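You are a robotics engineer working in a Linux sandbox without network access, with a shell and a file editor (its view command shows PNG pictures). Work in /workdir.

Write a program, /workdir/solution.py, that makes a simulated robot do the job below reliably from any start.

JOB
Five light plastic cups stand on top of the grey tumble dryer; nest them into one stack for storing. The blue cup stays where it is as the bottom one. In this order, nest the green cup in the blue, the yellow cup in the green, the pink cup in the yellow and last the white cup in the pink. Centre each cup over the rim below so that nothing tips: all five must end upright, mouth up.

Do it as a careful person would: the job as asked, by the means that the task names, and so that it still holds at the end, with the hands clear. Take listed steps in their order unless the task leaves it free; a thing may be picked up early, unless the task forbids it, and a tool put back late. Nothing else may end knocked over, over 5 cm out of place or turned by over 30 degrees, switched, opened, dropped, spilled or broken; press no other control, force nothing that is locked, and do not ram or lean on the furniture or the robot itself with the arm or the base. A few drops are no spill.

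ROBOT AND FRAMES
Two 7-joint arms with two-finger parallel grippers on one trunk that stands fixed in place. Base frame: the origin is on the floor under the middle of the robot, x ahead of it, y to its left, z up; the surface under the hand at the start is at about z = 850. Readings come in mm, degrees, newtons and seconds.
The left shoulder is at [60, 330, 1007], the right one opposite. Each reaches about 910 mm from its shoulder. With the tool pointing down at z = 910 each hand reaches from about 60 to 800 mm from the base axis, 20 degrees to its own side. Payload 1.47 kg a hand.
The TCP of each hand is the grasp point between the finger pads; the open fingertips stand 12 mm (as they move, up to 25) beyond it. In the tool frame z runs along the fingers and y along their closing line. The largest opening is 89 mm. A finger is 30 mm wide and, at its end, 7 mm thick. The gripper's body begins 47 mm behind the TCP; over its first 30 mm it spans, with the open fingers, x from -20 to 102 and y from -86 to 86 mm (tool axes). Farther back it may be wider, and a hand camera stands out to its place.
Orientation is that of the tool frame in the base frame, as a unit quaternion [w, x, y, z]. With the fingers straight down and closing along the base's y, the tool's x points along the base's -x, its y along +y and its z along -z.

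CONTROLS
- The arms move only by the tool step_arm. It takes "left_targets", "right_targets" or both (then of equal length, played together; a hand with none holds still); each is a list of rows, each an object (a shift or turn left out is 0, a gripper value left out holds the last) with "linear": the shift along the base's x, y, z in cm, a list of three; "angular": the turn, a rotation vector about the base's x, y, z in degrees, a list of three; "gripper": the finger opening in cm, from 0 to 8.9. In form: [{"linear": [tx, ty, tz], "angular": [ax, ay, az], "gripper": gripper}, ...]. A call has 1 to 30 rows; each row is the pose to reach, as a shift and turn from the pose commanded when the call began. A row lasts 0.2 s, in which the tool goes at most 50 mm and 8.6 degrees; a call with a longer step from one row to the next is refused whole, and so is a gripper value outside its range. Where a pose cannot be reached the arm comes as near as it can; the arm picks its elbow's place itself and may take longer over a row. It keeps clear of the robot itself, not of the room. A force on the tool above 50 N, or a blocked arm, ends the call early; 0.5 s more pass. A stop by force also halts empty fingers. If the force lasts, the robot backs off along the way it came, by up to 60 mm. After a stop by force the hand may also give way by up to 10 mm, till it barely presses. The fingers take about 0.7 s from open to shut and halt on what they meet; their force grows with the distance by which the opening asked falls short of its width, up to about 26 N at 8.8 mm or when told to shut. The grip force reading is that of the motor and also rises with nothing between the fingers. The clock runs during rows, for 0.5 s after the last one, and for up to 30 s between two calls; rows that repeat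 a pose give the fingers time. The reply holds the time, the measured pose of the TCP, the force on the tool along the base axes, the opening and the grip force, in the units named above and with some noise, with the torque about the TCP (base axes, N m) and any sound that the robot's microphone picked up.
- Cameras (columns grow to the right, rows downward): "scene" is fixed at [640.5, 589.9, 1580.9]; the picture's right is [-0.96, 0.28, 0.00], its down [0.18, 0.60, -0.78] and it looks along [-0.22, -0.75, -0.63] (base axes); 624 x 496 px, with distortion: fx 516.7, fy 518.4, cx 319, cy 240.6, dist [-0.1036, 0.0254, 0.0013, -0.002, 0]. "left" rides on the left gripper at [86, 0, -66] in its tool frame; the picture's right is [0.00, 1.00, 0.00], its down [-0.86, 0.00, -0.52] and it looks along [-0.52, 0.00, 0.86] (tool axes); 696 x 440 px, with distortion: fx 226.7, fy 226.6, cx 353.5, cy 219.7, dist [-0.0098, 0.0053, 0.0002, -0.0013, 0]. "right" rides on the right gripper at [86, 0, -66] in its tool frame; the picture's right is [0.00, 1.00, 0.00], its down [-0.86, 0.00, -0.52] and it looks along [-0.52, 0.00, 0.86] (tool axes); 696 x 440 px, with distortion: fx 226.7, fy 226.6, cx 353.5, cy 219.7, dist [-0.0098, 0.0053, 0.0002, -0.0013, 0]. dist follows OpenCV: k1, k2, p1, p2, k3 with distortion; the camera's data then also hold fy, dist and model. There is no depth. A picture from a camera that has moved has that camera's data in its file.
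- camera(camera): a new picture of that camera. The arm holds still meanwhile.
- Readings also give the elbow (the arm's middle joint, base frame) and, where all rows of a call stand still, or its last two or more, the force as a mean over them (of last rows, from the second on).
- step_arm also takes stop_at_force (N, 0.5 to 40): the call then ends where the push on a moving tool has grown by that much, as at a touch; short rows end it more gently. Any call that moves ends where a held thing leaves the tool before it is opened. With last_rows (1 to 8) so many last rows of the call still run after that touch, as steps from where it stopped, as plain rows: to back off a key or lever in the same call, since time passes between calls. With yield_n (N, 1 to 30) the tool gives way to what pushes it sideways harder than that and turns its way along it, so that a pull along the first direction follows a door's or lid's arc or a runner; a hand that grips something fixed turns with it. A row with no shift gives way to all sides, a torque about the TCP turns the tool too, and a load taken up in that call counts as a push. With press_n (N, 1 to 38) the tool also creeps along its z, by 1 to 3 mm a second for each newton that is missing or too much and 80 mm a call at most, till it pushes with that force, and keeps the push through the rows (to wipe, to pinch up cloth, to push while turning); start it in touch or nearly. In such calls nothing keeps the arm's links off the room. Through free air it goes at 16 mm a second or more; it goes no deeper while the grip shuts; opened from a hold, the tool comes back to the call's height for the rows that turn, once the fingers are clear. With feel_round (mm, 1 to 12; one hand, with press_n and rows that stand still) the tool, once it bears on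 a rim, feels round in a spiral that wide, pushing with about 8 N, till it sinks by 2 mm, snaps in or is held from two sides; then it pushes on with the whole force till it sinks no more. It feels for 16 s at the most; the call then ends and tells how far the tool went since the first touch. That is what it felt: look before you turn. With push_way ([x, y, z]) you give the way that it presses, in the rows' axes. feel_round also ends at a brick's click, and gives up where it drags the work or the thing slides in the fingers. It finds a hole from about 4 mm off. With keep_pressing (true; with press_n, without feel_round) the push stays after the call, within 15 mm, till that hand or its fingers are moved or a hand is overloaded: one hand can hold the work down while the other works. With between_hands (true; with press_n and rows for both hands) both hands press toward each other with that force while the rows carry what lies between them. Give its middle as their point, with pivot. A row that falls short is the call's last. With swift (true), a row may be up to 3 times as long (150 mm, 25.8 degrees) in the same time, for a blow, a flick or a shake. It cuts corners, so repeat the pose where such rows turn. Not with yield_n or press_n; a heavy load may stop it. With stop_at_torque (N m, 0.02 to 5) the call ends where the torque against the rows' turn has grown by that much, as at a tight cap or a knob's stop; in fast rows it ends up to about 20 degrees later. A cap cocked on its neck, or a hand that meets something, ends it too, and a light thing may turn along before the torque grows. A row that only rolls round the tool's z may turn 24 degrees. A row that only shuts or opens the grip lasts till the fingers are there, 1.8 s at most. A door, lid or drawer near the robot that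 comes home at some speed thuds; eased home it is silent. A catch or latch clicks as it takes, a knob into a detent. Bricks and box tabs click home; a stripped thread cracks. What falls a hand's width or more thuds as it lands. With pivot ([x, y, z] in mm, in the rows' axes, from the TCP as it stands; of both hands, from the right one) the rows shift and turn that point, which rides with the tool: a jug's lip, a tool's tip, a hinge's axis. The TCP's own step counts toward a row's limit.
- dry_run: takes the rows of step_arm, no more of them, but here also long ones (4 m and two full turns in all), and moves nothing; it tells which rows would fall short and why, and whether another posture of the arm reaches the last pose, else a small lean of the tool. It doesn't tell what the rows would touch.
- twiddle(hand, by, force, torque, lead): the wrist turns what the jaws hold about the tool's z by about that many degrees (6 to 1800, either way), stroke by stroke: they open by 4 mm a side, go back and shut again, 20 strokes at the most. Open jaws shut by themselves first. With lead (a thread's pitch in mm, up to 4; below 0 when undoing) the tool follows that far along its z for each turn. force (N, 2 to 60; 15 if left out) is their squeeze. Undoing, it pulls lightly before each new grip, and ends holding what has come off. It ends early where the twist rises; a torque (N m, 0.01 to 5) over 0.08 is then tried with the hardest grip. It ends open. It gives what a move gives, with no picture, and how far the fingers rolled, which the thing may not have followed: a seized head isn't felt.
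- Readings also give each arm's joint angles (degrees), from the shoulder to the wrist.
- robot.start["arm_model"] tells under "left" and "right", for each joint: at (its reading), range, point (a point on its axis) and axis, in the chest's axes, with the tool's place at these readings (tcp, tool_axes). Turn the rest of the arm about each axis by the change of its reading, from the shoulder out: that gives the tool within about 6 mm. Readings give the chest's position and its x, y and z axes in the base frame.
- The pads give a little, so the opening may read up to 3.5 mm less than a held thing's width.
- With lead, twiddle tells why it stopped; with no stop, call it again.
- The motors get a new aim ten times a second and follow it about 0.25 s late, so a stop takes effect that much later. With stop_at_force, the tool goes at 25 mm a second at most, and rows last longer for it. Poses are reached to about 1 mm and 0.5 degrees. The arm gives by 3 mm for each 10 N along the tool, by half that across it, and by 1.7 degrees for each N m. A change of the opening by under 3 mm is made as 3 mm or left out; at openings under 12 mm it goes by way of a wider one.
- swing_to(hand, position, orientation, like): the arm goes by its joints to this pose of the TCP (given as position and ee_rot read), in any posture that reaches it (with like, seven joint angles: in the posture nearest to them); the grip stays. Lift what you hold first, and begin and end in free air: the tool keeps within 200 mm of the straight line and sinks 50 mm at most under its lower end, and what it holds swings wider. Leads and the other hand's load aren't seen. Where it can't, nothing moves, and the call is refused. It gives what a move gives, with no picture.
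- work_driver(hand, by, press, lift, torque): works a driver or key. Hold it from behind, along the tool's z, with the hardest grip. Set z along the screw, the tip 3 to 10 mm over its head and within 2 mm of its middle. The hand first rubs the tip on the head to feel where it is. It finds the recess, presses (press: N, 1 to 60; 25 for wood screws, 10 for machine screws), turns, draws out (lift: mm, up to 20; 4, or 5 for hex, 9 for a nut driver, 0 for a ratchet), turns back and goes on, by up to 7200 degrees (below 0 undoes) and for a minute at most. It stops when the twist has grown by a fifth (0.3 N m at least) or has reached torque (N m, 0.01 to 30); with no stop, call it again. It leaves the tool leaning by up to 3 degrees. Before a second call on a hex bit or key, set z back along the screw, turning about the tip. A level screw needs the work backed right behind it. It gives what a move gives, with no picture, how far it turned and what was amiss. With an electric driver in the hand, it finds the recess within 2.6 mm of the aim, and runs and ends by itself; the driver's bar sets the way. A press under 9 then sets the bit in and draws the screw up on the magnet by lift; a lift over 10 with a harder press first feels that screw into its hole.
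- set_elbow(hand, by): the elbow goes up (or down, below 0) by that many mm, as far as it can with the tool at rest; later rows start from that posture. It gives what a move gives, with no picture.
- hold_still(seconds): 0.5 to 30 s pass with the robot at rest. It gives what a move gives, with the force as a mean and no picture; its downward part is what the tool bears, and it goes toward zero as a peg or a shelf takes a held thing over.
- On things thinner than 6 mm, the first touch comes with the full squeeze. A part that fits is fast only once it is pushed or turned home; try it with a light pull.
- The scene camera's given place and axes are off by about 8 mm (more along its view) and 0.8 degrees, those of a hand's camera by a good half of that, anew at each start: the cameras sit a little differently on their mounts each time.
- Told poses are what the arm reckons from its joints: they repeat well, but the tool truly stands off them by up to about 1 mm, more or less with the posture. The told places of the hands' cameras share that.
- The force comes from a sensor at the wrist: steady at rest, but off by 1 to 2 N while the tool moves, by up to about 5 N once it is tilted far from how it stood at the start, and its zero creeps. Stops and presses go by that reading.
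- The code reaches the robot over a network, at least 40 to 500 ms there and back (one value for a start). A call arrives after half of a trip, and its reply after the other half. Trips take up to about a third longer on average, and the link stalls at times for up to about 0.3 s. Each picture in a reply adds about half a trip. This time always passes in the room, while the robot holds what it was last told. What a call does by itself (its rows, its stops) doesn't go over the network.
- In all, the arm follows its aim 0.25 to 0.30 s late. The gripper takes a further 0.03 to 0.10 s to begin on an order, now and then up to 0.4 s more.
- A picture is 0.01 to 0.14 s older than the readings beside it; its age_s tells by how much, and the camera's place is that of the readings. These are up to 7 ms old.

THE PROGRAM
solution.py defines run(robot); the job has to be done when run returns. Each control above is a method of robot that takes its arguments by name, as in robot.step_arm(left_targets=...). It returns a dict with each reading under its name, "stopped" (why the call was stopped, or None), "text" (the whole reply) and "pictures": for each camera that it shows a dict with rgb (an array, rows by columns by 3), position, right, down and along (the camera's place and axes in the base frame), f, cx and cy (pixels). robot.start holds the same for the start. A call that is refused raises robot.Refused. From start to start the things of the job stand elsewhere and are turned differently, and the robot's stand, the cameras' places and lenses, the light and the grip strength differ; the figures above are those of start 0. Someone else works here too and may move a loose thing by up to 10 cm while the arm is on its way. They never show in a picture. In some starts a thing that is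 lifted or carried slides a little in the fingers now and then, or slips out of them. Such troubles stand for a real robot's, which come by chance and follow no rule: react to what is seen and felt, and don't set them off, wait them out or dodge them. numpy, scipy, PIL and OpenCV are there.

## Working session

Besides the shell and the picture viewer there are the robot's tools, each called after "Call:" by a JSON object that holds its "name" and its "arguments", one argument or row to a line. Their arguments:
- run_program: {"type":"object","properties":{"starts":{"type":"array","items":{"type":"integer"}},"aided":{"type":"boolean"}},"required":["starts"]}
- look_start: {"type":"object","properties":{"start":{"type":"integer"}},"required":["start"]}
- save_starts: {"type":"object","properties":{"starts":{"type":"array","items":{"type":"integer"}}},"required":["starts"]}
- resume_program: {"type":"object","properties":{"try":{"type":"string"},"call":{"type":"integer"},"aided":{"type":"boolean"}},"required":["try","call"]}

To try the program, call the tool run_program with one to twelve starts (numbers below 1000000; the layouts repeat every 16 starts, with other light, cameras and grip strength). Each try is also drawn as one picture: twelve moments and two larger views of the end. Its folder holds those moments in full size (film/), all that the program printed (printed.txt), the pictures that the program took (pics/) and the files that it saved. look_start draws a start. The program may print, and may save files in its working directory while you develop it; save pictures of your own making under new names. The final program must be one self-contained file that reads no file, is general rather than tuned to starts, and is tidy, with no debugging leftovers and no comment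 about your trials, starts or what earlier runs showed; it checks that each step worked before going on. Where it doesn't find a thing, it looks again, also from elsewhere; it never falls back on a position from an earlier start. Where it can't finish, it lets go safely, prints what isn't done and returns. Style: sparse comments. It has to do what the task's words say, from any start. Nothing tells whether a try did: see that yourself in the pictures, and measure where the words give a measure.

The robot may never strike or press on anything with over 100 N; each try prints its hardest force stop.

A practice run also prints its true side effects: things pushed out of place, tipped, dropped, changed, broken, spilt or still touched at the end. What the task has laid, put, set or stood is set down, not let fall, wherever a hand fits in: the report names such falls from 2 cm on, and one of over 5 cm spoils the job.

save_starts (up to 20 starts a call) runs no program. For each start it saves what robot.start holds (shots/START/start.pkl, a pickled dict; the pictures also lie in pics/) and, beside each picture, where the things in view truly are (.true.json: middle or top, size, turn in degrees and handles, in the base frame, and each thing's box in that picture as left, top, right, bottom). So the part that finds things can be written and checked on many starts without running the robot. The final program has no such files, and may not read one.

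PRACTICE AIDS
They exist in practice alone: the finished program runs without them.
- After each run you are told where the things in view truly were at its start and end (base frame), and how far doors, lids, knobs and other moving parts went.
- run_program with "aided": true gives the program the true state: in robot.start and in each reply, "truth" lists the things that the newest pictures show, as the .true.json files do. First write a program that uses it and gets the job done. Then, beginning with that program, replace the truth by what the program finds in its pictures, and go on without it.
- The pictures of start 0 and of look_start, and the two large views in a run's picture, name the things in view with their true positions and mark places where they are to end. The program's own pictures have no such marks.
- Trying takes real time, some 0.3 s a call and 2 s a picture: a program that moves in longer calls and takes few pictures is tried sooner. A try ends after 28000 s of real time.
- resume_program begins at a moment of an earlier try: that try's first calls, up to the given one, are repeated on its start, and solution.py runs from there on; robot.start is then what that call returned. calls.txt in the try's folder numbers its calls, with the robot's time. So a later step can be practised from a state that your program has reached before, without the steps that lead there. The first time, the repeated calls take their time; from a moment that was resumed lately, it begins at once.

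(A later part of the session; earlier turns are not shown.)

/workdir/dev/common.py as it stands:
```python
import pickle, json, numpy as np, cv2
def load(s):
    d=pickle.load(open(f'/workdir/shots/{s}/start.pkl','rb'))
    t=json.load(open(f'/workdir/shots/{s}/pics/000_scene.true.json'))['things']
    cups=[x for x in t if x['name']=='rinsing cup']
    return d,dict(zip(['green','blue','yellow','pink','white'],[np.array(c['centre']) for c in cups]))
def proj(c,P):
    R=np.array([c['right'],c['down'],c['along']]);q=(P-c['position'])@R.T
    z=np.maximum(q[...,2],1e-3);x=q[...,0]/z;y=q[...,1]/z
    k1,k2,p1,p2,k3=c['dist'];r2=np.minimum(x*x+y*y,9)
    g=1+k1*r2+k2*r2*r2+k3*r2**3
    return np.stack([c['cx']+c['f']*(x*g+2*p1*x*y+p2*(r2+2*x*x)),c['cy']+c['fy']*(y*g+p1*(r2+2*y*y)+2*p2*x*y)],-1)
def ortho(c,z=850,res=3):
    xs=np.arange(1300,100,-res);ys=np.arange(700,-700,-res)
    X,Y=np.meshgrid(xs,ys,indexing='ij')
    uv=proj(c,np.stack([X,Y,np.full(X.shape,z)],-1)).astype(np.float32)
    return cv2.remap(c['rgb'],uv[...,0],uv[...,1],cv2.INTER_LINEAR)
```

```bash
cd /workdir && cat dev/p2.py
```

```text
# ---------------------------------------------------------------- arms

def mirrored(balls):
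    return [[x, side * y, z, r] for x, y, z, r in balls for side in ((1, -1) if y else (1,))]


# Balls (x, y, z, radius) that cover the open hand, in the tool frame.
FINGER_BALLS = mirrored([[8, 49, 7, 9], [-8, 49, 7, 9], [8, 51, -10, 10], [-8, 51, -10, 10], [0, 53, -28, 17],
                         [0, 66, -47, 14], [0, 76, -65, 12], [0, 62, -76, 12]])
PALM_BALLS = mirrored([[3, 32, -68, 27], [3, 0, -68, 27], [0, 20, -105, 37], [0, 15, -138, 39], [0, 0, -170, 44],
                       [-44, 0, -92, 20], [-44, 0, -110, 20]])
CAMERA_BALLS = [[95, 0, -81, 22], [62, 0, -103, 13]]
HAND_BALLS = np.array(FINGER_BALLS + PALM_BALLS + CAMERA_BALLS, float)
LINK_RADII = np.array([58, 58, 56, 54, 52, 54, 50, 50, 48, 48, 46, 44, 42, 42, 44, 46, 45, 43, 43], float)
RADII = np.r_[LINK_RADII, HAND_BALLS[:, 3]]
LOAD_HEIGHTS, LOAD_RADII = np.array([[24.0], [62.0]]), np.array([39.0, 45.0])


def tool_axes(pose):
    """A pose is x, y, z, azimuth, tilt, roll. Untilted, the fingers point down, the camera toward the azimuth."""
    angles = pose.reshape(-1, 6)[:, [3, 5, 4]] * [1, 1, -1]
    axes = Rotation.from_euler("ZXY", angles, degrees=True).as_matrix() * [1, -1, -1]
    return axes.reshape(pose.shape[:-1] + (3, 3))


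def pose_of(position, axes, near):
    azimuth, roll, tilt = Rotation.from_matrix(axes * [1, -1, -1]).as_euler("ZXY", degrees=True) * [1, 1, -1]
    return np.r_[position, near + (azimuth - near + 180) % 360 - 180, tilt, roll]


def shifted(pose, up=0.0, back=0.0):
    """Moved within the plane that parts the fingers."""
    forward, closing = heading(pose[..., 3]), tool_axes(pose)[..., 1]
    pose = pose.copy()
    pose[..., :3] += np.asarray(up)[..., None] * np.cross(closing, forward) - np.asarray(back)[..., None] * forward
    return pose


def steps_between(start, goal, mm, degrees):
    way = goal - start
    return np.maximum(np.linalg.norm(way[..., :3], axis=-1) / mm, np.linalg.norm(way[..., 3:], axis=-1) / degrees)


class Arm:
    """Kinematics of one arm, for many postures at once (radians)."""

    def __init__(self, model, reading):
        chest, origin = np.array(reading["chest axes"], float), np.array(reading["chest position"], float)
        self.points = np.array(model["point"]) @ chest + origin
        self.axes = unit(np.array(model["axis"]) @ chest)
        self.tcp = np.array(model["tcp"]) @ chest + origin
        self.tool = Rotation.from_matrix((np.array(model["tool_axes"]) @ chest).T).as_matrix()
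        self.zero = np.radians(model["at"])
        self.low, self.high = np.radians(model["range"]).T
        self.shoulder = self.points[0]
        self.span = np.linalg.norm(self.points[[3, 4]] - self.points[[0, 3]], axis=1).sum() - 3
        self.outward = np.sign(self.shoulder[1])

    def frames(self, q):
        turns = turn((q - self.zero)[..., None] * self.axes)
        rotation, shift = np.tile(np.eye(3), (len(q), 1, 1)), np.zeros((len(q), 3))
        points, axes = np.empty((len(q), 7, 3)), np.empty((len(q), 7, 3))
        for i in range(7):
            points[:, i], axes[:, i] = rotation @ self.points[i] + shift, rotation @ self.axes[i]
            rotation = rotation @ turns[:, i]
            shift = points[:, i] - rotation @ self.points[i]
        return points, axes, rotation @ self.tcp + shift, rotation @ self.tool

    @staticmethod
    def columns(frames):
        points, axes, tcp, _ = frames
        return np.concatenate([np.cross(axes, tcp[:, None] - points), 300 * axes], -1)

    def reach(self, q, position, rotation):
        """The least joint motion to nearby poses, as the controller makes it, and what is left of the way."""
        for last in (False, False, True):
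            frames = self.frames(q)
            error = np.hstack([position - frames[2], 300 * turn_between(frames[3], rotation)])
            if last:
                return q, frames, np.linalg.norm(error, axis=1)
            columns = self.columns(frames)
            gram = np.swapaxes(columns, 1, 2) @ columns + 25 * np.eye(6)
            change = (columns @ np.linalg.solve(gram, error[..., None]))[..., 0]
            q = q + change / np.maximum(1, np.abs(change).max(1, keepdims=True) / 0.4)

    def swivel(self, q, amount):
        """Postures that leave the tool in place and swing the elbow inward, by that much joint travel."""
        frames = points, axes, tcp, tool = self.frames(q)
        idle = np.linalg.svd(self.columns(frames))[0][..., 6]
        elbow = np.sum(idle[:, :3, None] * np.cross(axes[:, :3], points[:, 3:4] - points[:, :3]), axis=1)
        inward = self.outward * np.cross(points[:, 4] - points[:, 0], points[:, 3] - points[:, 0])
        return self.reach(q + idle * (np.sign(dot(elbow, inward)) * amount)[:, None], tcp, tool)[0]

    def balls(self, frames):
        points, axes, tcp, tool = frames
        shoulder, upper, elbow, wrist, flange = (points[:, i] for i in (0, 2, 3, 4, 6))
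        up = unit(upper - shoulder)
        fore = axes[:, 4] * np.sign(dot(axes[:, 4], wrist - elbow))[:, None]
        knee = wrist - fore * dot(wrist - elbow, fore)[:, None]
        back = -tool[:, :, 2]
        heel = flange + back * dot(wrist - flange, back)[:, None]
        a2, a4, a6 = (self.outward * axes[:, i] for i in (1, 3, 5))
        links = [shoulder, shoulder - 95 * a2, shoulder - 85 * a2 + 95 * up, shoulder + 160 * up, shoulder + 230 * up,
                 elbow, elbow + 72 * a4, elbow + 75 * a4 + 50 * fore, (elbow + knee) / 2 + 42 * a4 + 65 * fore,
                 knee + 85 * fore, knee + 135 * fore, knee + 185 * fore, wrist - 110 * fore + 32 * a6,
                 wrist - 55 * fore + 60 * a6, wrist + 62 * a6, wrist, heel, (heel + flange) / 2,
                 (wrist + heel) / 2 - 15 * back]
        hand = tcp[:, None] + HAND_BALLS[:, :3] @ np.swapaxes(tool, 1, 2)
        return np.concatenate([np.stack(links, 1), hand], 1)


class Rehearsal:
    """Plays many variants of a motion on the arm's model. `risk` prices the nearness of obstacles and
    limits, `effort` the joint travel, and `margin` is the smallest gap met."""

    WANTED = np.array([45, 30, 32, 70, 30, 25, 25, 30])

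    def __init__(self, hand, other, room, count):
        self.arm, self.room, self.other = hand.arm, room, other.balls
        self.q, self.pose = np.tile(hand.q, (count, 1)), np.tile(hand.pose, (count, 1))
        self.risk, self.effort, self.margin = np.zeros(count), np.zeros(count), np.full(count, np.inf)
        self.path = []

    @property
    def cost(self):
        return self.risk + 0.4 * self.effort

    def gaps(self, q, frames, miss, cups, load):
        points, _, tcp, tool = frames
        balls, radii = self.arm.balls(frames), RADII
        if load is not None:
            balls = np.concatenate([balls, tcp[:, None] + load @ np.swapaxes(tool, 1, 2)], 1)
            radii = np.r_[radii, LOAD_RADII]
        moving, moving_radii = balls[:, 3:], radii[3:]
        to_cups = np.min([cup.distance(moving) for cup in cups] + [np.full(moving.shape[:2], 500)], axis=0)
        to_other = (cdist(moving.reshape(-1, 3), self.other) - RADII).min(1).reshape(len(q), -1)
        to_self = np.linalg.norm(balls[:, len(LINK_RADII):, None] - balls[:, None, [0, 3, 5]], axis=-1).min(2) - 56
        leeway = np.where(moving_radii < 18, 2.0, 1.0)  # the fingers may pass nearer than the bulky parts
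        return np.stack([(self.room.distance(balls) - radii).min(1),
                         ((moving[..., 2] - TOP_Z - moving_radii) * leeway).min(1),
                         ((to_cups - moving_radii) * leeway).min(1),
                         (to_other - moving_radii).min(1),
                         (to_self - radii[len(LINK_RADII):]).min(1),
                         self.arm.span - np.linalg.norm(points[:, 4] - points[:, 0], axis=1),
                         np.degrees(np.minimum(q - self.arm.low, self.arm.high - q)).min(1),
                         40 - 10 * miss], 1)

    def record(self, postures, cups, load=None):
        gaps = np.array([self.gaps(q, frames, miss, cups, load) for q, frames, miss in postures])
        lack = (np.maximum(self.WANTED - gaps, 0) / 10) ** 2
        self.risk += np.sum(lack.max(0) + lack.mean(0), axis=1) + 10 * np.maximum(-gaps.min((0, 2)), 0)
        self.margin = np.minimum(self.margin, gaps.min((0, 2)))
        self.last = np.minimum(getattr(self, 'last', 999), gaps.min(0))  # dbg
        for q, _, _ in postures:
            self.effort += np.linalg.norm(q - self.q, axis=1)
            self.q = q

    def swivel(self, amount, cups):
        q, postures, count = self.q, [], 1 + int(np.abs(amount).max() / 0.25)
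        for _ in range(count):
            q = self.arm.swivel(q, amount / count)
            postures.append((q, self.arm.frames(q), np.zeros(len(q))))
        self.record(postures, cups)

    def go(self, goal, cups, load=None):
        goal = goal + np.zeros_like(self.pose)
        q, postures, count = self.q, [], 1 + int(steps_between(self.pose, goal, 45, 12).max())
        for share in np.arange(1, count + 1) / count:
            pose = self.pose + share * (goal - self.pose)
            postures.append(self.arm.reach(q, pose[:, :3], tool_axes(pose)))
            q = postures[-1][0]
        self.record(postures, cups, load)
        self.pose = goal
        self.path.append(goal)

    def go_round(self, goal, share, shift, cups, load=None):
        """To the goal by way of a raised point, that share along the line and shifted from it."""
        via = self.pose + share * (goal - self.pose)
        via[:, 2] = np.maximum(self.pose[:, 2], goal[..., 2])
        via[:, :shift.shape[1]] += shift
        self.effort += np.linalg.norm(shift, axis=1) / 150
        self.go(via, cups, load)
        self.go(goal, cups, load)


def search(play, mean, spread, count=90, rounds=5):
    """Cross-entropy search for the numbers whose rehearsal costs least. Returns them with that rehearsal."""
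    random = np.random.default_rng(0)
    best = mean = np.array(mean, float)
    spread = np.array(spread, float)
    for _ in range(rounds):
        trials = mean + spread * random.normal(size=(count, len(mean)))
        trials[0], trials[1] = best, mean
        rehearsal = play(trials)
        elite = trials[np.argsort(rehearsal.cost)[:count // 8]]
        best, mean, spread = elite[0], elite.mean(0), 0.3 * spread + 0.7 * elite.std(0)
    return best, play(best[None])
```

```bash
cd /workdir && cat dev/p3.py
```

```text
# ---------------------------------------------------------------- moving

PARK = np.array([400.0, 270.0, 1290.0, -25.0, 58.0, 0.0])
HANDY = np.array([480.0, 0.0, TOP_Z])  # both hands reach this place with ease
WIDE_OPEN, SQUEEZE, LIFT = 89.0, 3.5, 60.0
SINK = CUP_HEIGHT - NEST_STEP
LYING = 90 - np.degrees(TAPER)


class Setback(Exception):
    """A step did not work."""


class Failure(Exception):
    """The job cannot be finished."""


class Hand:
    """One hand: its commanded pose, its readings and the cup that it holds."""

    def __init__(self, robot, name):
        self.robot, self.name, self.cup, self.opening = robot, name, None, WIDE_OPEN
        self.arm = Arm(robot.start["arm_model"][name], robot.start)
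        self.read(robot.start)
        azimuth = self.arm.outward * np.degrees(self.q[6]) + bearing(self.position - self.arm.shoulder)
        self.pose = pose_of(self.position, self.axes, azimuth)
        self.parked = False

    def read(self, reply):
        self.position = np.array(reply[self.name + "_position"], float)
        self.axes = Rotation.from_quat(np.roll(reply[self.name + "_ee_rot"], -1)).as_matrix()
        self.q = np.radians(reply[self.name + "_joint angles"])
        self.width = reply[self.name + "_grip_width"]
        self.balls = self.arm.balls(self.arm.frames(self.q[None]))[0]
        if self.cup:
            self.cup.foot, self.cup.axis = self.position + self.axes @ self.cup_foot, self.axes @ self.cup_axis

    def hold(self, cup):
        self.cup, cup.state = cup, "held"
        self.cup_foot, self.cup_axis = (cup.foot - self.position) @ self.axes, cup.axis @ self.axes

    def follow(self, reply, pose):
        self.read(reply)
        measured = pose_of(self.position, self.axes, pose[3])
        self.pose = measured if reply["stopped"] or steps_between(pose, measured, 3, 1.5) > 1 else pose.copy()
        log("resync", measured - pose) if np.any(self.pose != pose) else None
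        self.parked = False
        return reply["stopped"]

    def play(self, poses, opening=None, **options):
        turns = np.degrees(turn_between(tool_axes(self.pose), tool_axes(poses)))
        rows = [{"linear": ((pose - self.pose)[:3] / 10).tolist(), "angular": angular.tolist()}
                for pose, angular in zip(poses, turns)]
        if opening is not None:
            rows = [dict(row, gripper=opening / 10) for row in rows]
        return self.follow(self.robot.step_arm(**{self.name + "_targets": rows}, **options), poses[-1])

    def move(self, *goals):
        for goal in goals:
            for _ in range(5):
                steps = steps_between(self.pose, goal, 20 if self.cup else 28, 5)
                if steps < 0.005:
                    break
                share = np.linspace(0, 1, int(min(steps, 27)) + 4)[1:, None]
                stopped = self.play(self.pose + share ** 2 * (3 - 2 * share) * min(1, 27 / steps) * (goal - self.pose))
                if stopped:
                    raise Setback(f"the {self.name} hand was stopped: {stopped}")
            else:
                raise Setback(f"the {self.name} hand fell short of its goal")

    def feel(self, goal, force, pitch):
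        """Creeps to the goal. Returns why it was stopped, if it was."""
        count = min(30, 1 + int(steps_between(self.pose, goal, pitch, 1)))
        return self.play(np.linspace(self.pose, goal, count + 1)[1:], stop_at_force=force)

    def grip(self, opening):
        self.opening = opening
        self.play(np.tile(self.pose, (4, 1)), opening)

    def swivel(self, amount):
        hops = int(np.ceil(abs(amount) / 0.25))
        for _ in range(hops):
            like = np.degrees(self.arm.swivel(self.q[None], np.array([amount / hops]))[0])
            orientation = np.roll(Rotation.from_matrix(tool_axes(self.pose)).as_quat(), 1)
            reply = self.robot.swing_to(hand=self.name, position=self.pose[:3].tolist(),
                                        orientation=orientation.tolist(), like=like.tolist())
            log("swing", np.array(reply[self.name + "_joint angles"]) - like, reply[self.name + "_position"] - self.pose[:3])
            if self.follow(reply, self.pose):
                raise Setback(f"the {self.name} elbow was stopped: {reply['stopped']}")

    @property
    def gripping(self):
        return self.opening + 0.8 < self.width < 2 * RIM_RADIUS + 5

    def bringing(self, target, lean=0.0):
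        return carrying(self.cup_foot, self.cup_axis, self.pose[3], target, lean)


def grasping(cup, angles):
    """The poses with these angles that put the pads on the cup, as near its rim as the palm allows."""
    pose = np.concatenate([np.zeros_like(angles), angles], -1)
    slant = np.degrees(np.arccos(np.clip(-tool_axes(pose)[..., 2] @ cup.axis, -1, 1)))
    pose[..., :3] = cup.at(np.interp(slant, [90, 115], [CUP_HEIGHT - GRIP_DEPTH, 28])[..., None])
    return pose


def carrying(cup_foot, cup_axis, azimuth, target, lean=0.0):
    """The poses at these azimuths that bring a held cup's foot to the target, its mouth leaning forward so far."""
    pose = np.zeros(np.shape(azimuth) + (6,))
    pose[..., 3] = azimuth
    pose[..., 4] = np.degrees(np.arctan2(cup_axis[..., 0], -cup_axis[..., 2])) - lean
    pose[..., 5] = -np.degrees(np.arcsin(cup_axis[..., 1]))
    pose[..., :3] = target - (tool_axes(pose) @ cup_foot[..., None])[..., 0]
    return pose


def withdrawal(pose):
    return shifted(pose, LIFT), shifted(pose, LIFT + 20, 0.5 * pose[..., 4])


def worthwhile(swivel):
    return np.where(np.abs(swivel) < 0.15, 0.0, swivel)


# ---------------------------------------------------------------- the job

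class Job:
    def __init__(self, robot):
        self.robot = robot
        self.hands = [Hand(robot, name) for name in HANDS]
        self.mounts = {name: np.zeros(6) for name in HANDS + ("scene",)}
        self.cups = {}
        self.height = 1
        self.room, self.home, self.surveyed = None, HANDY, False

    @property
    def stack(self):
        return [self.cups[colour] for colour in ORDER[:self.height] if colour in self.cups]

    def all_but(self, *colours):
        return [cup for cup in self.cups.values() if cup.colour not in colours]

    # ---- looking

    def view(self, name, picture):
        balls, radii = np.vstack([hand.balls for hand in self.hands]), np.tile(RADII, 2)
        apart = np.linalg.norm(balls - picture["position"], axis=1) > radii + 8
        return View(name, picture, self.mounts[name], balls[apart], radii[apart])

    def look(self, *names):
        return [self.view(name, self.robot.camera(camera=name)["pictures"][name]) for name in names or self.mounts]

    def find(self, views, colour):
        """Searches the whole top for a loose cup, or for the stack that has this cup on top."""
        stack = self.stack if colour == ORDER[self.height - 1] and self.height > 1 else []
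        others = self.all_but(colour, *[cup.colour for cup in stack])
        if stack:
            top = stack[-1].foot
            found = guesses(views, colour, self.room.places(5) + (top[2] - TOP_Z) * UP, others)
            group, share = best_of(views, [[Cup(cup.colour, cup.foot + guess.foot - top, cup.axis, cup.state)
                                            for cup in stack] for guess in found], others)
        else:
            found = guesses(views, colour, self.room.places(5), others)
            if self.stack and colour == ORDER[self.height]:
                found.append(Cup(colour, self.stack[-1].at(NEST_STEP), UP, "unsure"))
            group, share = best_of(views, [[cup] for cup in found], others)
            if share < 0.75 and self.surveyed:
                found += guesses(views, colour, self.room.places(8), others, fallen=True, margin=5, count=6)
                group, share = best_of(views, [[cup] for cup in found], others)
        log("find", colour, round(share, 2), group and group[-1].foot)
        if share < 0.55:
            return False
        self.cups.update({cup.colour: cup for cup in group})
        return True

    def follow_slip(self, views, cup):
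        others, trial = self.all_but(cup.colour), Cup(cup.colour, cup.foot, cup.axis, "unsure")
        fit(views, [trial], others, (24, 14, 8, 4, 2))
        tipped = len(views) > 1 and np.degrees(np.linalg.norm(trial.axis - cup.axis)) > 2
        if tipped or np.linalg.norm(trial.rim - cup.rim) > 3:
            best, _ = best_of(views, [[cup.copy()], [trial]], others)
            log("slip?", trial.rim - cup.rim, np.degrees(trial.axis - cup.axis), best == [trial])
            if best == [trial]:
                cup.foot, cup.axis = trial.foot, trial.axis

    def observe(self, views):
        """Brings all cups up to date. Returns the colours that these pictures do not bear out."""
        held = [hand for hand in self.hands if hand.cup]
        for hand in held:
            self.follow_slip(views, hand.cup)
        before = {colour: cup.copy() for colour, cup in self.cups.items()}
        fit(views, self.all_but())
        missing = set()
        for colour in ORDER[self.height - 1:]:
            cup = self.cups.get(colour)
            share = agreement(views, cup, self.all_but()) if cup else 0.0
            if share is None:
                missing.add(colour)
            elif share < 0.5:
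                log("low share", colour, round(share, 2))
                if cup:
                    cup.foot, cup.axis = before[colour].foot, before[colour].axis
                if (cup and cup.state == "held") or not self.find(views, colour):
                    missing.add(colour)
        for hand in held:
            hand.hold(hand.cup)
        report(self, views, missing)
        return missing

    def lookout(self, hand, place):
        pose = np.r_[place[:2], TOP_Z + 190 + NEST_STEP * self.height, bearing(place - hand.arm.shoulder), 35.0, 0.0]
        return shifted(pose, back=max(130.0, np.linalg.norm(pose[:3] - hand.arm.shoulder) - 560))

    def survey(self):
        """Finds the cups and the room, and from several viewpoints how each camera really sits."""
        views = [self.view(name, picture) for name, picture in self.robot.start["pictures"].items()]
        places = grid((250, -520), (1050, 520), 8).reshape(-1, 3)
        for _ in range(3):
            cups = [cup for colour in HUE for cup in guesses(views, colour, places, margin=10, count=1)]
            fit(views, cups, windows=(14, 10, 7, 5, 3, 2), calibrate=True)
            cups = [cup for cup in cups if (agreement(views, cup, cups) or 0) > 0.4]
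            if len(cups) > 1:
                break
            for hand in self.hands:
                hand.move(shifted(hand.pose, up=40))
            views = self.look()
        else:
            raise Setback("the cups are not in sight")
        self.room, self.cups = Room(views, cups), {cup.colour: cup for cup in cups}
        for colour in ORDER:
            if colour not in self.cups:
                self.find(views, colour)
        self.park()
        views += self.look()
        middle = np.mean([cup.foot for cup in cups], axis=0)
        for hand in self.hands:
            self.travel(hand, self.lookout(hand, middle))
            views += self.look(hand.name)
            self.park()
        fit(views, self.all_but(), windows=(10, 7, 5, 3, 2, 2), calibrate=True)
        report(self, views, ())
        self.room, self.surveyed = Room(views, self.all_but()), True

    def count_stack(self):
        """Takes the next cup into the stack if it is seen to sit there, upright and well down."""
        below, cup = self.stack[-1], self.cups[ORDER[self.height]]
        off = cup.foot - below.at(NEST_STEP)
        log("count", cup.colour, off, round(cup.lean, 1)) if np.linalg.norm(off) < 60 else None
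        if np.linalg.norm(off[:2]) < 6 and abs(off[2]) < 15 and cup.lean < 8:
            cup.state = "nested"
            self.height += 1
            return True
        if cup.state == "unsure":
            raise Setback(f"the {cup.colour} cup does not sit properly")
        return False

    def take_stock(self):
        """With the hands clear, makes sure of the stack and of the next cup, looking from elsewhere if need be."""
        self.park()
        views = parked = self.look()
        ways = self.room.ways
        places = [self.room.centre + 130 * way for way in np.vstack([np.zeros(3), ways + np.roll(ways, 1, 0)])]
        while self.height < len(ORDER):
            missing = self.observe(views) & set(ORDER[self.height - 1:self.height + 1])
            if not missing:
                if not self.count_stack():
                    return
            elif places:
                place = places.pop(0)
                hand = min(self.hands, key=lambda hand: np.linalg.norm(place - hand.arm.shoulder))
                self.travel(hand, self.lookout(hand, place))
                views = parked + self.look(hand.name)
                self.park()
            else:
                raise Failure(f"the {min(missing)} cup is not to be found")

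    # ---- planning

    def rehearse(self, hand, count):
        return Rehearsal(hand, self.hands[hand is self.hands[0]], self.room, count)

    def travel(self, hand, goal):
        """Takes an empty hand to a free pose near the goal."""
        def play(numbers):
            rehearsal = self.rehearse(hand, len(numbers))
            rehearsal.swivel(worthwhile(numbers[:, 0]), self.all_but())
            rehearsal.go_round(goal + numbers[:, 1:7], 0.4, numbers[:, 7:], self.all_but())
            rehearsal.risk += np.sum((numbers[:, 1:7] / [50, 50, 50, 20, 12, 1]) ** 2, axis=1)
            return rehearsal

        spread = np.array([0.3, 25, 25, 25, 8, 5, 0, 50, 50, 40, 20, 12])
        numbers, rehearsal = search(play, np.zeros(12), spread, 60, 4)
        if rehearsal.margin[0] < 15:
            numbers, rehearsal = search(play, numbers, 1.5 * spread, 120, 6)
        log("travel", hand.name, numbers, rehearsal.risk, rehearsal.last[0].round(), rehearsal.effort)
        if rehearsal.margin[0] < 0:
            raise Setback(f"the {hand.name} hand has no free way")
        hand.swivel(worthwhile(numbers[0]))
        hand.move(*[pose[0] for pose in rehearsal.path])
        log("q err", np.degrees(hand.q - rehearsal.q[0]))

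    def park(self):
        for hand in self.hands:
            if not hand.parked:
                self.travel(hand, PARK * [1, hand.arm.outward, 1, hand.arm.outward, 1, 1])
                hand.parked = True

    def crowding(self, colour, places):
        """How much the room falls short that a cup needs there to be set down and taken up again."""
        gaps = [other.distance(places + 40 * UP) - 15 for other in self.all_but(colour)] + [self.room.inside(places)]
        return np.maximum(100 - np.array(gaps), 0)

    def free_place(self, colour, hand):
        if colour == ORDER[0]:
            return self.home
        places = self.room.places(15)
        reach = np.linalg.norm((places - hand.arm.shoulder)[:, :2], axis=1)
        return places[np.argmin(np.sum(self.crowding(colour, places) ** 2, axis=0) + (reach - 480) ** 2 / 9
                                + np.sum((places - HANDY) ** 2, axis=1) / 36)]

    def goal(self, aim, cup_axis, numbers):
        """Where the foot is to go, and the lean there, to nest a cup or to stand or lay it on the top."""
        if aim == "nest":
            return self.stack[-1].at(NEST_STEP), 0.0
        place = TOP_Z * UP + numbers[..., 4:6] @ np.eye(3)[:2]
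        return (place, 0.0) if aim == "stand" else (place + wall_radius(0) * UP, LYING * np.sign(cup_axis[..., 0]))

    def deliver(self, rehearsal, colour, cup_foot, cup_axis, aim, numbers):
        """Rehearses a lifted cup's way to a pose with a view of its goal, then down and away.
        The numbers are the final azimuth, the shift of the way's bend and a place on the top."""
        others = self.all_but(colour)
        target, lean = self.goal(aim, cup_axis, numbers)
        seat = carrying(cup_foot, cup_axis, numbers[:, 0], target, lean)
        near = shifted(seat, SINK + 40, 50 + 1.2 * np.abs(seat[:, 4])) if aim == "nest" else shifted(seat, LIFT + 20)
        load = cup_foot[..., None, :] + LOAD_HEIGHTS * cup_axis[..., None, :]
        rehearsal.go_round(near, 0.3, numbers[:, 1:4], others, load)
        for pose in (shifted(seat, LIFT), seat, withdrawal(seat)[1]):
            rehearsal.go(pose, others)
        if aim == "nest":
            return
        middle = target + 44 * (tool_axes(seat) @ cup_axis[..., None])[..., 0]
        crowding = self.crowding(colour, middle * [1, 1, 0] + TOP_Z * UP)
        rehearsal.risk += np.sum((crowding / 12) ** 2, axis=0)
        rehearsal.margin = np.minimum(rehearsal.margin, 60 - crowding.max(0))
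        if aim == "stand":
            home, slack = (self.home, 5) if colour == ORDER[0] else (HANDY, 120)
            rehearsal.risk += np.sum(((target - home) / slack) ** 2, axis=1)
            return
        regrasp = np.column_stack([target + (middle - target) * (CUP_HEIGHT - GRIP_DEPTH) / 44, seat[:, 3:]])
        regrasp[:, 4] = np.where(lean > 0, -26, 56)
        for pose in (shifted(regrasp, 100), regrasp, shifted(regrasp, LIFT)):
            rehearsal.go(pose, others)

    def approach(self, cup, angles):
        """Hover, poise and grasp poses."""
        grasp = grasping(cup, angles)
        poise = 32 + max(cup.foot[2], cup.rim[2], TOP_Z + 2 * RIM_RADIUS) - grasp[..., 2]
        return shifted(grasp, poise + 55, 0.5 * angles[..., 1]), shifted(grasp, poise), grasp

    def plan_with(self, hand, cup, aim, azimuth):
        """Searches elbow swing, bend of the way in and grasp angles, then the delivery along with them."""
        others, lying, loose = self.all_but(cup.colour), cup.state == "lying", aim != "nest"
        tilts = (-45, 65) if lying else (30, 65) if cup.lean > 90 else (0, 72)
        if lying and aim == "stand":
            tilts = (-45, -14) if heading(azimuth) @ cup.axis > 0 else (38, 65)

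        def play(numbers, whole=True):
            numbers[:, 5:7] = np.clip(numbers[:, 5:7], [tilts[0], -18], [tilts[1], 18])
            hover, poise, grasp = self.approach(cup, numbers[:, 4:7])
            rehearsal = self.rehearse(hand, len(numbers))
            rehearsal.swivel(worthwhile(numbers[:, 0]), self.all_but())
            rehearsal.go_round(hover, 0.6, numbers[:, 1:4], self.all_but())
            for pose in (poise, grasp, shifted(grasp, LIFT)):
                rehearsal.go(pose, others)
            rehearsal.risk += 0.02 * np.abs(numbers[:, 5]) + (numbers[:, 6] / 10) ** 2
            if whole:
                axes = tool_axes(grasp)
                cup_foot = ((cup.foot - grasp[:, None, :3]) @ axes)[:, 0]
                self.deliver(rehearsal, cup.colour, cup_foot, cup.axis @ axes, aim, numbers[:, 7:])
            return rehearsal

        target = self.free_place(cup.colour, hand) if loose else self.stack[-1].foot
        to_cup, to_target = cup.foot - hand.arm.shoulder, target - hand.arm.shoulder
        far = max(np.linalg.norm(to_cup[:2]), np.linalg.norm(to_target[:2]) + 25 * self.height)
        tilt = np.clip(np.clip((far - 560) / 4.5, 15, 62), *tilts)
        numbers = np.r_[0, 0, 0, 0, azimuth, tilt, 0, bearing(to_target), 0, 0, 0, target[:2]]
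        picking = np.r_[0.45, 40, 40, 40, 18 * (not lying), 12, 7 * lying, np.zeros(6)]
        delivering = np.r_[np.zeros(7), 20 + 15 * loose, 40, 40, 40, [35 * loose] * 2]
        numbers, rehearsal = search(lambda trials: play(trials, False), numbers, picking, 80, 6)
        if rehearsal.margin[0] > -5:
            numbers, rehearsal = search(play, numbers, (0.2 if loose else 0.6) * picking + delivering, 90, 6)
            if rehearsal.margin[0] < 15:
                numbers, rehearsal = search(play, numbers, 0.6 * picking + delivering, 150, 8)
        log("plan", cup.colour, hand.name, aim, numbers, rehearsal.risk, rehearsal.last[0].round(), rehearsal.effort)
        return numbers, rehearsal

    def plan(self, cup, aims):
        """The first of the aims that a hand can reach, with the best hand and numbers for it."""
        for aim in aims:
            plans = []
            for hand in self.hands:
                to_cup = cup.foot - hand.arm.shoulder
                turns = (bearing(cup.axis) - bearing(to_cup) + np.array([180, 0])) % 360 - 180
                for azimuth in bearing(to_cup) + (turns if cup.state == "lying" else np.zeros(1)):
                    if np.linalg.norm(to_cup[:2]) < 920:
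                        plans.append((hand, *self.plan_with(hand, cup, aim, azimuth)))
            plans = [plan for plan in plans if plan[2].margin[0] > 0]
            if plans:
                return aim, *min(plans, key=lambda plan: plan[2].cost[0])
        raise Setback(f"neither hand has a free way with the {cup.colour} cup")

    # ---- handling

    def pick(self, colour, aims):
        planned = self.cups[colour].copy()
        aim, hand, numbers, rehearsal = self.plan(planned, aims)
        hand.swivel(worthwhile(numbers[0]))
        hand.move(*[pose[0] for pose in rehearsal.path[:2]])
        for cameras in ((hand.name, "scene"), (hand.name,)):
            missing, cup = self.observe(self.look(*cameras)), self.cups[colour]
            if colour in missing or np.linalg.norm([cup.foot - planned.foot, cup.rim - planned.rim], axis=1).max() > 15:
                raise Setback(f"the {colour} cup has moved")
            veer = np.degrees(np.cross(planned.axis, cup.axis)[2])
            _, poise, grasp = self.approach(cup, numbers[4:7] + [veer, 0, 0])
            rehearsal = self.rehearse(hand, 1)
            for pose in (poise, grasp):
                rehearsal.go(pose, self.all_but(colour))
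            if rehearsal.margin[0] < -3:
                raise Setback(f"the way to the {colour} cup is no longer free")
            hand.move(poise)
        if hand.feel(grasp, 4, 5):
            raise Setback(f"the fingers met something on the way down to the {colour} cup")
        hand.grip(2 * wall_radius(min(dot(grasp[:3] - cup.foot, cup.axis) + 17, CUP_HEIGHT)) - SQUEEZE)
        log("gripped", hand.width, round(hand.opening, 1))
        if not hand.gripping:
            raise Setback(f"the {colour} cup is not between the fingers")
        closing = hand.axes[:, 1]
        cup.foot += dot(hand.position - cup.foot, closing) * closing
        hand.hold(cup)
        hand.move(shifted(grasp, LIFT))
        self.check_hold(hand, self.look(hand.name))
        return hand, aim, numbers[7:]

    def check_hold(self, hand, views):
        missing = self.observe(views)
        if hand.cup.colour in missing or not hand.gripping:
            raise Setback(f"the {hand.cup.colour} cup is no longer seen or felt in the fingers")
        return missing

    def check_grip(self, hand):
        height = -dot(hand.cup_foot, hand.cup_axis)
        if not 58 < height < CUP_HEIGHT + 3 or np.linalg.norm(np.cross(hand.cup_foot, hand.cup_axis)) > 15:
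            raise Setback(f"the {hand.cup.colour} cup has slid too far in the fingers")

    def carry(self, hand, aim, numbers):
        def play(trials):
            rehearsal = self.rehearse(hand, len(trials))
            self.deliver(rehearsal, hand.cup.colour, hand.cup_foot, hand.cup_axis, aim, trials)
            return rehearsal

        rehearsal = play(numbers[None])
        if rehearsal.margin[0] < 15 or aim != "nest":
            numbers, rehearsal = search(play, numbers, np.r_[20, 40, 40, 40, [60 * (aim != "nest")] * 2], 80, 5)
        log("carry", aim, numbers, rehearsal.risk, rehearsal.last[0].round())
        if rehearsal.margin[0] < -3:
            raise Setback(f"there is no free way with the {hand.cup.colour} cup")
        hand.move(*[pose[0] for pose in rehearsal.path[:2]])
        return numbers

    def over_stack(self, hand, height):
        return hand.bringing(self.stack[-1].rim + height * UP)

    def centre(self, hand):
        """Brings the held cup just over the rim below. Returns whether the pictures show it centred there."""
        hand.move(self.over_stack(hand, 25))
        for _ in range(4):
            hand.move(self.over_stack(hand, 10))
            self.check_hold(hand, self.look())
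            self.check_grip(hand)
            off = np.linalg.norm((hand.cup.foot - self.stack[-1].rim)[:2])
            log("off", hand.cup.foot - self.stack[-1].rim, round(hand.cup.lean, 1))
            if off > 15 or (off < 1.5 and hand.cup.lean < 1.5):
                break
        return off < 2.5

    def lower(self, hand):
        """Eases the held cup in. Returns False if it bears on the rim; once inside it is never drawn back."""
        hand.move(self.over_stack(hand, 10))
        for force in (3, 4, 6):
            stopped = hand.feel(self.over_stack(hand, -SINK - 3), force, 2.5)
            depth = (self.stack[-1].rim - hand.cup.foot)[2]
            log("depth", round(depth, 1), bool(stopped))
            if not hand.gripping:
                raise Setback(f"the {hand.cup.colour} cup has left the fingers")
            if not 12 < depth < SINK - 7:
                break
            self.observe(self.look())
        return depth > 12

    def nest(self, hand, numbers):
        for _ in range(4):
            self.check_grip(hand)
            planned = self.stack[-1].foot.copy()
            numbers = self.carry(hand, "nest", numbers)
            if self.stack[-1].colour in self.check_hold(hand, self.look()):
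                raise Setback("the stack is out of sight")
            if np.linalg.norm(self.stack[-1].foot - planned) < 15:
                if self.centre(hand) and self.lower(hand):
                    hand.cup.state = "unsure"
                    return self.release(hand)
                hand.move(shifted(hand.pose, 35))
        raise Setback(f"the {hand.cup.colour} cup would not go in")

    def set_down(self, hand, aim, numbers):
        numbers = self.carry(hand, aim, numbers)
        self.observe(self.look())
        target, lean = self.goal(aim, hand.cup_axis, numbers)
        seat = hand.bringing(target, lean)
        hand.move(shifted(seat, LIFT), shifted(seat, 20))
        hand.feel(shifted(seat, -10), 3, 2.5)
        log("set down", hand.cup.foot - target)
        axis = unit(heading(seat[3]) * np.sign(lean) + TAPER * UP)
        self.cups[hand.cup.colour] = Cup(hand.cup.colour, target, axis, "lying" if lean else "standing")
        self.release(hand)

    def release(self, hand):
        hand.cup = None
        hand.grip(WIDE_OPEN)
        hand.move(*withdrawal(hand.pose))

    def free_hands(self):
        for hand in self.hands:
            if hand.cup and hand.gripping:
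                aim = "stand" if hand.cup_axis[2] < -0.1 else "lay"
                self.set_down(hand, aim, np.r_[hand.pose[3], 0, 0, 0, self.free_place(hand.cup.colour, hand)[:2]])
            elif hand.cup:
                del self.cups[hand.cup.colour]
                hand.cup = None
                hand.grip(WIDE_OPEN)
            if hand.pose[2] < TOP_Z + CUP_HEIGHT + 25:
                self.release(hand)

    def step(self):
        """Takes stock, then nests the next cup, or first rights it or brings it into better reach."""
        self.free_hands()
        self.take_stock()
        if self.height == len(ORDER):
            return
        cup = self.stack[0] if self.stack[0].lean > 30 else self.cups[ORDER[self.height]]
        if self.stack[0].lean < 30:
            self.home = self.stack[0].foot.copy()
        aims = ("nest", "stand") if cup.lean < 30 else ("stand", "lay") if cup.lean < 150 else ("lay",)
        hand, aim, numbers = self.pick(cup.colour, aims)
        if aim == "nest":
            self.nest(hand, numbers)
        else:
            self.set_down(hand, aim, numbers)

    def work(self):
        self.survey()
        for _ in range(24):
            try:
                self.step()
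            except (Setback, self.robot.Refused) as reason:
                log("SETBACK", reason)
                print(f"Trying again: {reason}.")
            if self.height == len(ORDER):
                return
        raise Failure("too many attempts failed")


def run(robot):
    job = Job(robot)
    try:
        job.work()
        print("The five cups are nested.")
    except (Failure, Setback, robot.Refused) as reason:
        print(f"Not done, {reason}. Not nested: {', '.join(ORDER[job.height:])}.")
        with suppress(Setback, robot.Refused):
            job.free_hands()
            job.park()
```

```bash
cd /workdir && cat dev/dbg.py dev/t_plan.py dev/sum.sh dev/ov.py; ls runs; nproc; ls shots | head -30
```

```text
import pickle, copy
np.set_printoptions(precision=1, suppress=True, linewidth=200)
DBG = {"truth": None, "t": 0, "n": 0, "call": 0}


def log(*a):
    line = " ".join(str(x) for x in (f"[{DBG['call']} {DBG['t']:.0f}s]",) + a)
    with open("log.txt", "a") as f:
        f.write(" ".join(line.split()) + "\n")


def report(job, views, missing):
    DBG["n"] += 1
    truth = [t for t in (DBG["truth"] or []) if t["name"] == "rinsing cup"]
    out = []
    for cup in job.all_but():
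        share = agreement(views, cup, job.all_but())
        text = f"{cup.colour[0]}:{'-' if share is None else round(share, 2)}"
        if truth:
            t = min(truth, key=lambda t: np.linalg.norm(np.array(t["centre"]) - cup.at(44)))
            d = cup.at(44) - np.array(t["centre"])
            text += f"({d[0]:.1f},{d[1]:.1f},{d[2]:.1f})" if np.linalg.norm(d) < 45 else "(?)"
            if cup.state != "standing":
                text += f"L{cup.lean:.1f}/{t.get('tilt')}"
        out.append(text)
    log("obs", DBG["n"], "".join(v.name[0] for v in views), *out, list(missing) or "")
    pickle.dump(dict(views=[(v.name, v.picture, v.mount.copy(), v.balls, v.radii, v.drift.copy()) for v in views],
                     cups=[copy.deepcopy(c.__dict__) for c in job.all_but()], truth=truth, room=job.room.__dict__),
                open(f"obs{DBG['n']:02d}.pkl", "wb"))


class Spy:
    def __init__(self, robot):
        self.robot, self.start, self.Refused = robot, robot.start, robot.Refused
        DBG["truth"] = robot.start.get("truth")

    def __getattr__(self, name):
        def call(**k):
            DBG["call"] += 1
            try:
                r = getattr(self.robot, name)(**k)
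            except self.robot.Refused as e:
                log("REFUSED", name, e)
                raise
            if r.get("truth"):
                DBG["truth"] = r["truth"]
            DBG["t"] = r.get("t", DBG["t"])
            if r.get("stopped"):
                log("STOP", r["stopped"])
            for word in ("thud", "click", "sound", "short"):
                if word in r.get("text", "") and name != "camera":
                    log("TEXT", r["text"][-300:])
                    break
            return r
        return call


_run = run


def run(robot):
    _run(Spy(robot))
import sys,time; sys.path.insert(0,'/workdir/dev')
from common import *
exec(open('/workdir/dev/p1.py').read()+open('/workdir/dev/p2.py').read()+open('/workdir/dev/p3.py').read())
np.set_printoptions(precision=1,suppress=True,linewidth=200)
V=False
def log(*a):
    if V and a[0] in('plan','carry'): print(' '.join(' '.join(map(str,a)).split()))
rooms=pickle.load(open('/workdir/dev/rooms.pkl','rb'))
class Mock:
    class Refused(Exception): pass
    def __init__(s,r):
        s.start=r; s.arm={h:Arm(r['arm_model'][h],r) for h in HANDS}; s.q={h:np.radians([r[h+'_joint angles']]) for h in HANDS}
        s.cmd={h:[x[0] for x in s.arm[h].frames(s.q[h])[2:]] for h in HANDS}; s.job=None; s.worst=np.full(8,1e3)
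    def reply(s):
        r={'stopped':None}
        for h in HANDS:
            f=s.arm[h].frames(s.q[h]); r[h+'_position']=f[2][0]; r[h+'_ee_rot']=np.roll(Rotation.from_matrix(f[3][0]).as_quat(),1); r[h+'_joint angles']=np.degrees(s.q[h][0]); r[h+'_grip_width']=73.
        return r
    def step_arm(s,**k):
        for h in HANDS:
            if h+'_targets' in k:
                p,R=s.cmd[h]; rows=k[h+'_targets']; assert len(rows)<=30
                last=(p,R)
                for row in rows:
                    c=[p+10*np.array(row['linear']),turn(np.radians(row['angular']))@R]
                    assert np.linalg.norm(c[0]-last[0])<50 and np.degrees(np.linalg.norm(turn_between(last[1],c[1])))<8.6
                    last=c
                    s.q[h]=s.arm[h].reach(s.q[h],c[0][None],c[1][None])[0]
                s.cmd[h]=c
        return s.reply()
    def swing_to(s,hand,position,orientation,like):
        s.q[hand]=np.radians([like]); return s.reply()
def simulate(job,c,aims):
    cup=job.cups[c]
    aim,hand,numbers,reh=job.plan(cup,aims)
    hover,poise,grasp=job.approach(cup,numbers[4:7])
    hand.swivel(worthwhile(numbers[0])); hand.move(reh.path[0][0],hover,poise,grasp); hand.hold(cup); hand.move(shifted(grasp,LIFT))
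    n=job.carry(hand,aim,numbers[7:])
    target,lean=job.goal(aim,hand.cup_axis,n); seat=hand.bringing(target,lean)
    hand.move(shifted(seat,LIFT),seat)
    cup.state={'nest':'nested','stand':'standing','lay':'lying'}[aim]
    job.release(hand); job.park()
    return f'{aim}/{hand.name[0]} t{numbers[5]:.0f} r{numbers[6]:.0f} m{reh.margin[0]:.0f} risk{reh.risk[0]:.0f}'
def setup(s):
    r,t=load(s%16)
    m=Mock(r); job=Job(m); job.room=Room.__new__(Room); job.room.__dict__=rooms[s%16]
    job.cups={c:Cup(c,t[c]*[1,1,0]+[0,0,850]) for c in ORDER}
    job.park()
    return job
def aims_for(cup): return ("nest", "stand") if cup.lean < 30 else ("stand", "lay") if cup.lean < 150 else ("lay",)
if __name__=='__main__':
  args=sys.argv[1:]
  if args[0]=='v': V=True; args=args[1:]
  mode=args[0]
  for s in map(int,args[1:]):
    t0=time.time(); rng=np.random.default_rng(s); job=setup(s); out=[]
    try:
      if mode=='job':
        if s>=16:
            c=ORDER[rng.integers(5)]
            while True:
                p=job.cups[c].foot+heading(rng.uniform(0,360))*rng.uniform(50,100)
                if job.room.inside(p)>40 and min(np.linalg.norm(o.foot-p) for o in job.all_but(c))>85: break
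            job.cups[c].foot=p; out+=['moved',c,p]
        for c in ORDER[1:]:
            for k in range(3):
                out.append(simulate(job,c,aims_for(job.cups[c])))
                if job.cups[c].state=='nested': break
            job.height+=1
      else:
        k=3 if mode=='case' else rng.integers(1,5); c=ORDER[k]
        for i in range(1,k): job.cups[ORDER[i]]=Cup(ORDER[i],job.cups['blue'].at(NEST_STEP*i),UP,'nested')
        job.height=k
        while True:
            p=job.cups[c].foot+rng.uniform(0,.4)*(job.cups['blue'].foot-job.cups[c].foot)+heading(rng.uniform(0,360))*rng.uniform(20,110); h=rng.uniform(0,360)
            if mode=='case': p=np.array([866,-348,850.]); h=-8
            ax=unit(heading(h)+TAPER*UP); cup=Cup(c,p+33.2*UP-44*ax,ax,'lying')
            if mode=='inv': cup=Cup(c,p+88*UP,-UP)
            if job.room.inside(p)>40 and min(o.distance(cup.at(np.array([[20],[68]]))).min() for o in job.all_but(c))>40: break
        job.cups[c]=cup; out+=[c,p[:2].round(),round(h)]
        for k in range(4):
            out.append(simulate(job,c,aims_for(job.cups[c])))
            if job.cups[c].state=='nested': break
    except Setback as e: out.append('SETBACK '+str(e))
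    print(s,*out,round(time.time()-t0),flush=True)
#!/bin/bash
for d in /workdir/runs/$(printf %03d $1)_start${2:-*}; do echo "== $(basename $d)"; grep -E "SETBACK|slip|find|low share|depth|REFUSED|TEXT|gripped|STOP" $d/log.txt | grep -v "changed by as much" | cut -c1-200 | tr '\n' ';' | sed 's/;/; /g'; echo; done
import sys,time; sys.path.insert(0,'/workdir/dev')
from common import *
exec(open('/workdir/dev/p1.py').read()+open('/workdir/dev/p2.py').read())
np.set_printoptions(precision=1,suppress=True,linewidth=200)
import glob
def loadobs(run,n):
    d=pickle.load(open(glob.glob("/workdir/runs/%03d_start%s"%(int(str(run).split(".")[0]),(str(run).split(".")+["*"])[1]))[0]+f'/obs{int(n):02d}.pkl','rb'))
    V=[];M={}
    for name,p,m,b,r,dr in d['views']:
        v=View(name,p,M.setdefault(name,m.copy()),b,r); v.drift=dr.copy(); V.append(v)
    C=[Cup(c['colour'],c['foot'],c['axis'],c['state']) for c in d['cups']]
    return V,C,d
def crop(v,cups,focus,size=480,span=95):
    u,w,_=v.project(focus[None]); half=int(np.clip(span/v.pixel_size(focus[None])[0],25,260)); k=size/(2*half)
    x0,y0=u[0]-half,w[0]-half
    im=cv2.warpAffine(np.asarray(v.picture['rgb'])[...,::-1].copy(),np.array([[k,0,-k*x0],[0,k,-k*y0]]),(size,size),flags=cv2.INTER_CUBIC)
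    for c in cups:
        e=edges(v,c,cups,3)
        if e is None: continue
        P,N,s,o,wt,part=e[:6]
        a,b,_=v.project(P); a2,b2,_=v.project(P+(s*o)[:,None]*N)
        for i in range(len(P)):
            p=(int((a[i]-x0)*k*4),int((b[i]-y0)*k*4)); q=(int((a2[i]-x0)*k*4),int((b2[i]-y0)*k*4))
            cv2.circle(im,p,5,(255,255,0) if wt[i]>.3 else (0,0,255),-1,cv2.LINE_AA,2)
            if wt[i]>.3: cv2.line(im,p,q,(255,0,255),1,cv2.LINE_AA,2)
    return im
if __name__=='__main__':
    ims=[]
    for a in sys.argv[1:]:
        run,n,col=a.split(':'); V,C,d=loadobs(run,n)
        c=[c for c in C if c.colour[0]==col][0]
        for v in V: 
            im=crop(v,C,c.at(35)); cv2.putText(im,a+' '+v.name,(5,15),0,.5,(0,255,0),1); ims.append(im)
    while len(ims)%3: ims.append(np.zeros_like(ims[0]))
    cv2.imwrite('/tmp/v.png',np.vstack([np.hstack(ims[i:i+3]) for i in range(0,len(ims),3)]))
002_start0
003_start0
004_start0
005_start8
006_start0
007_start0
008_start1
008_start2
008_start3
008_start5
2
0
1
10
11
12
13
14
15
2
3
4
5
6
7
8
9
```

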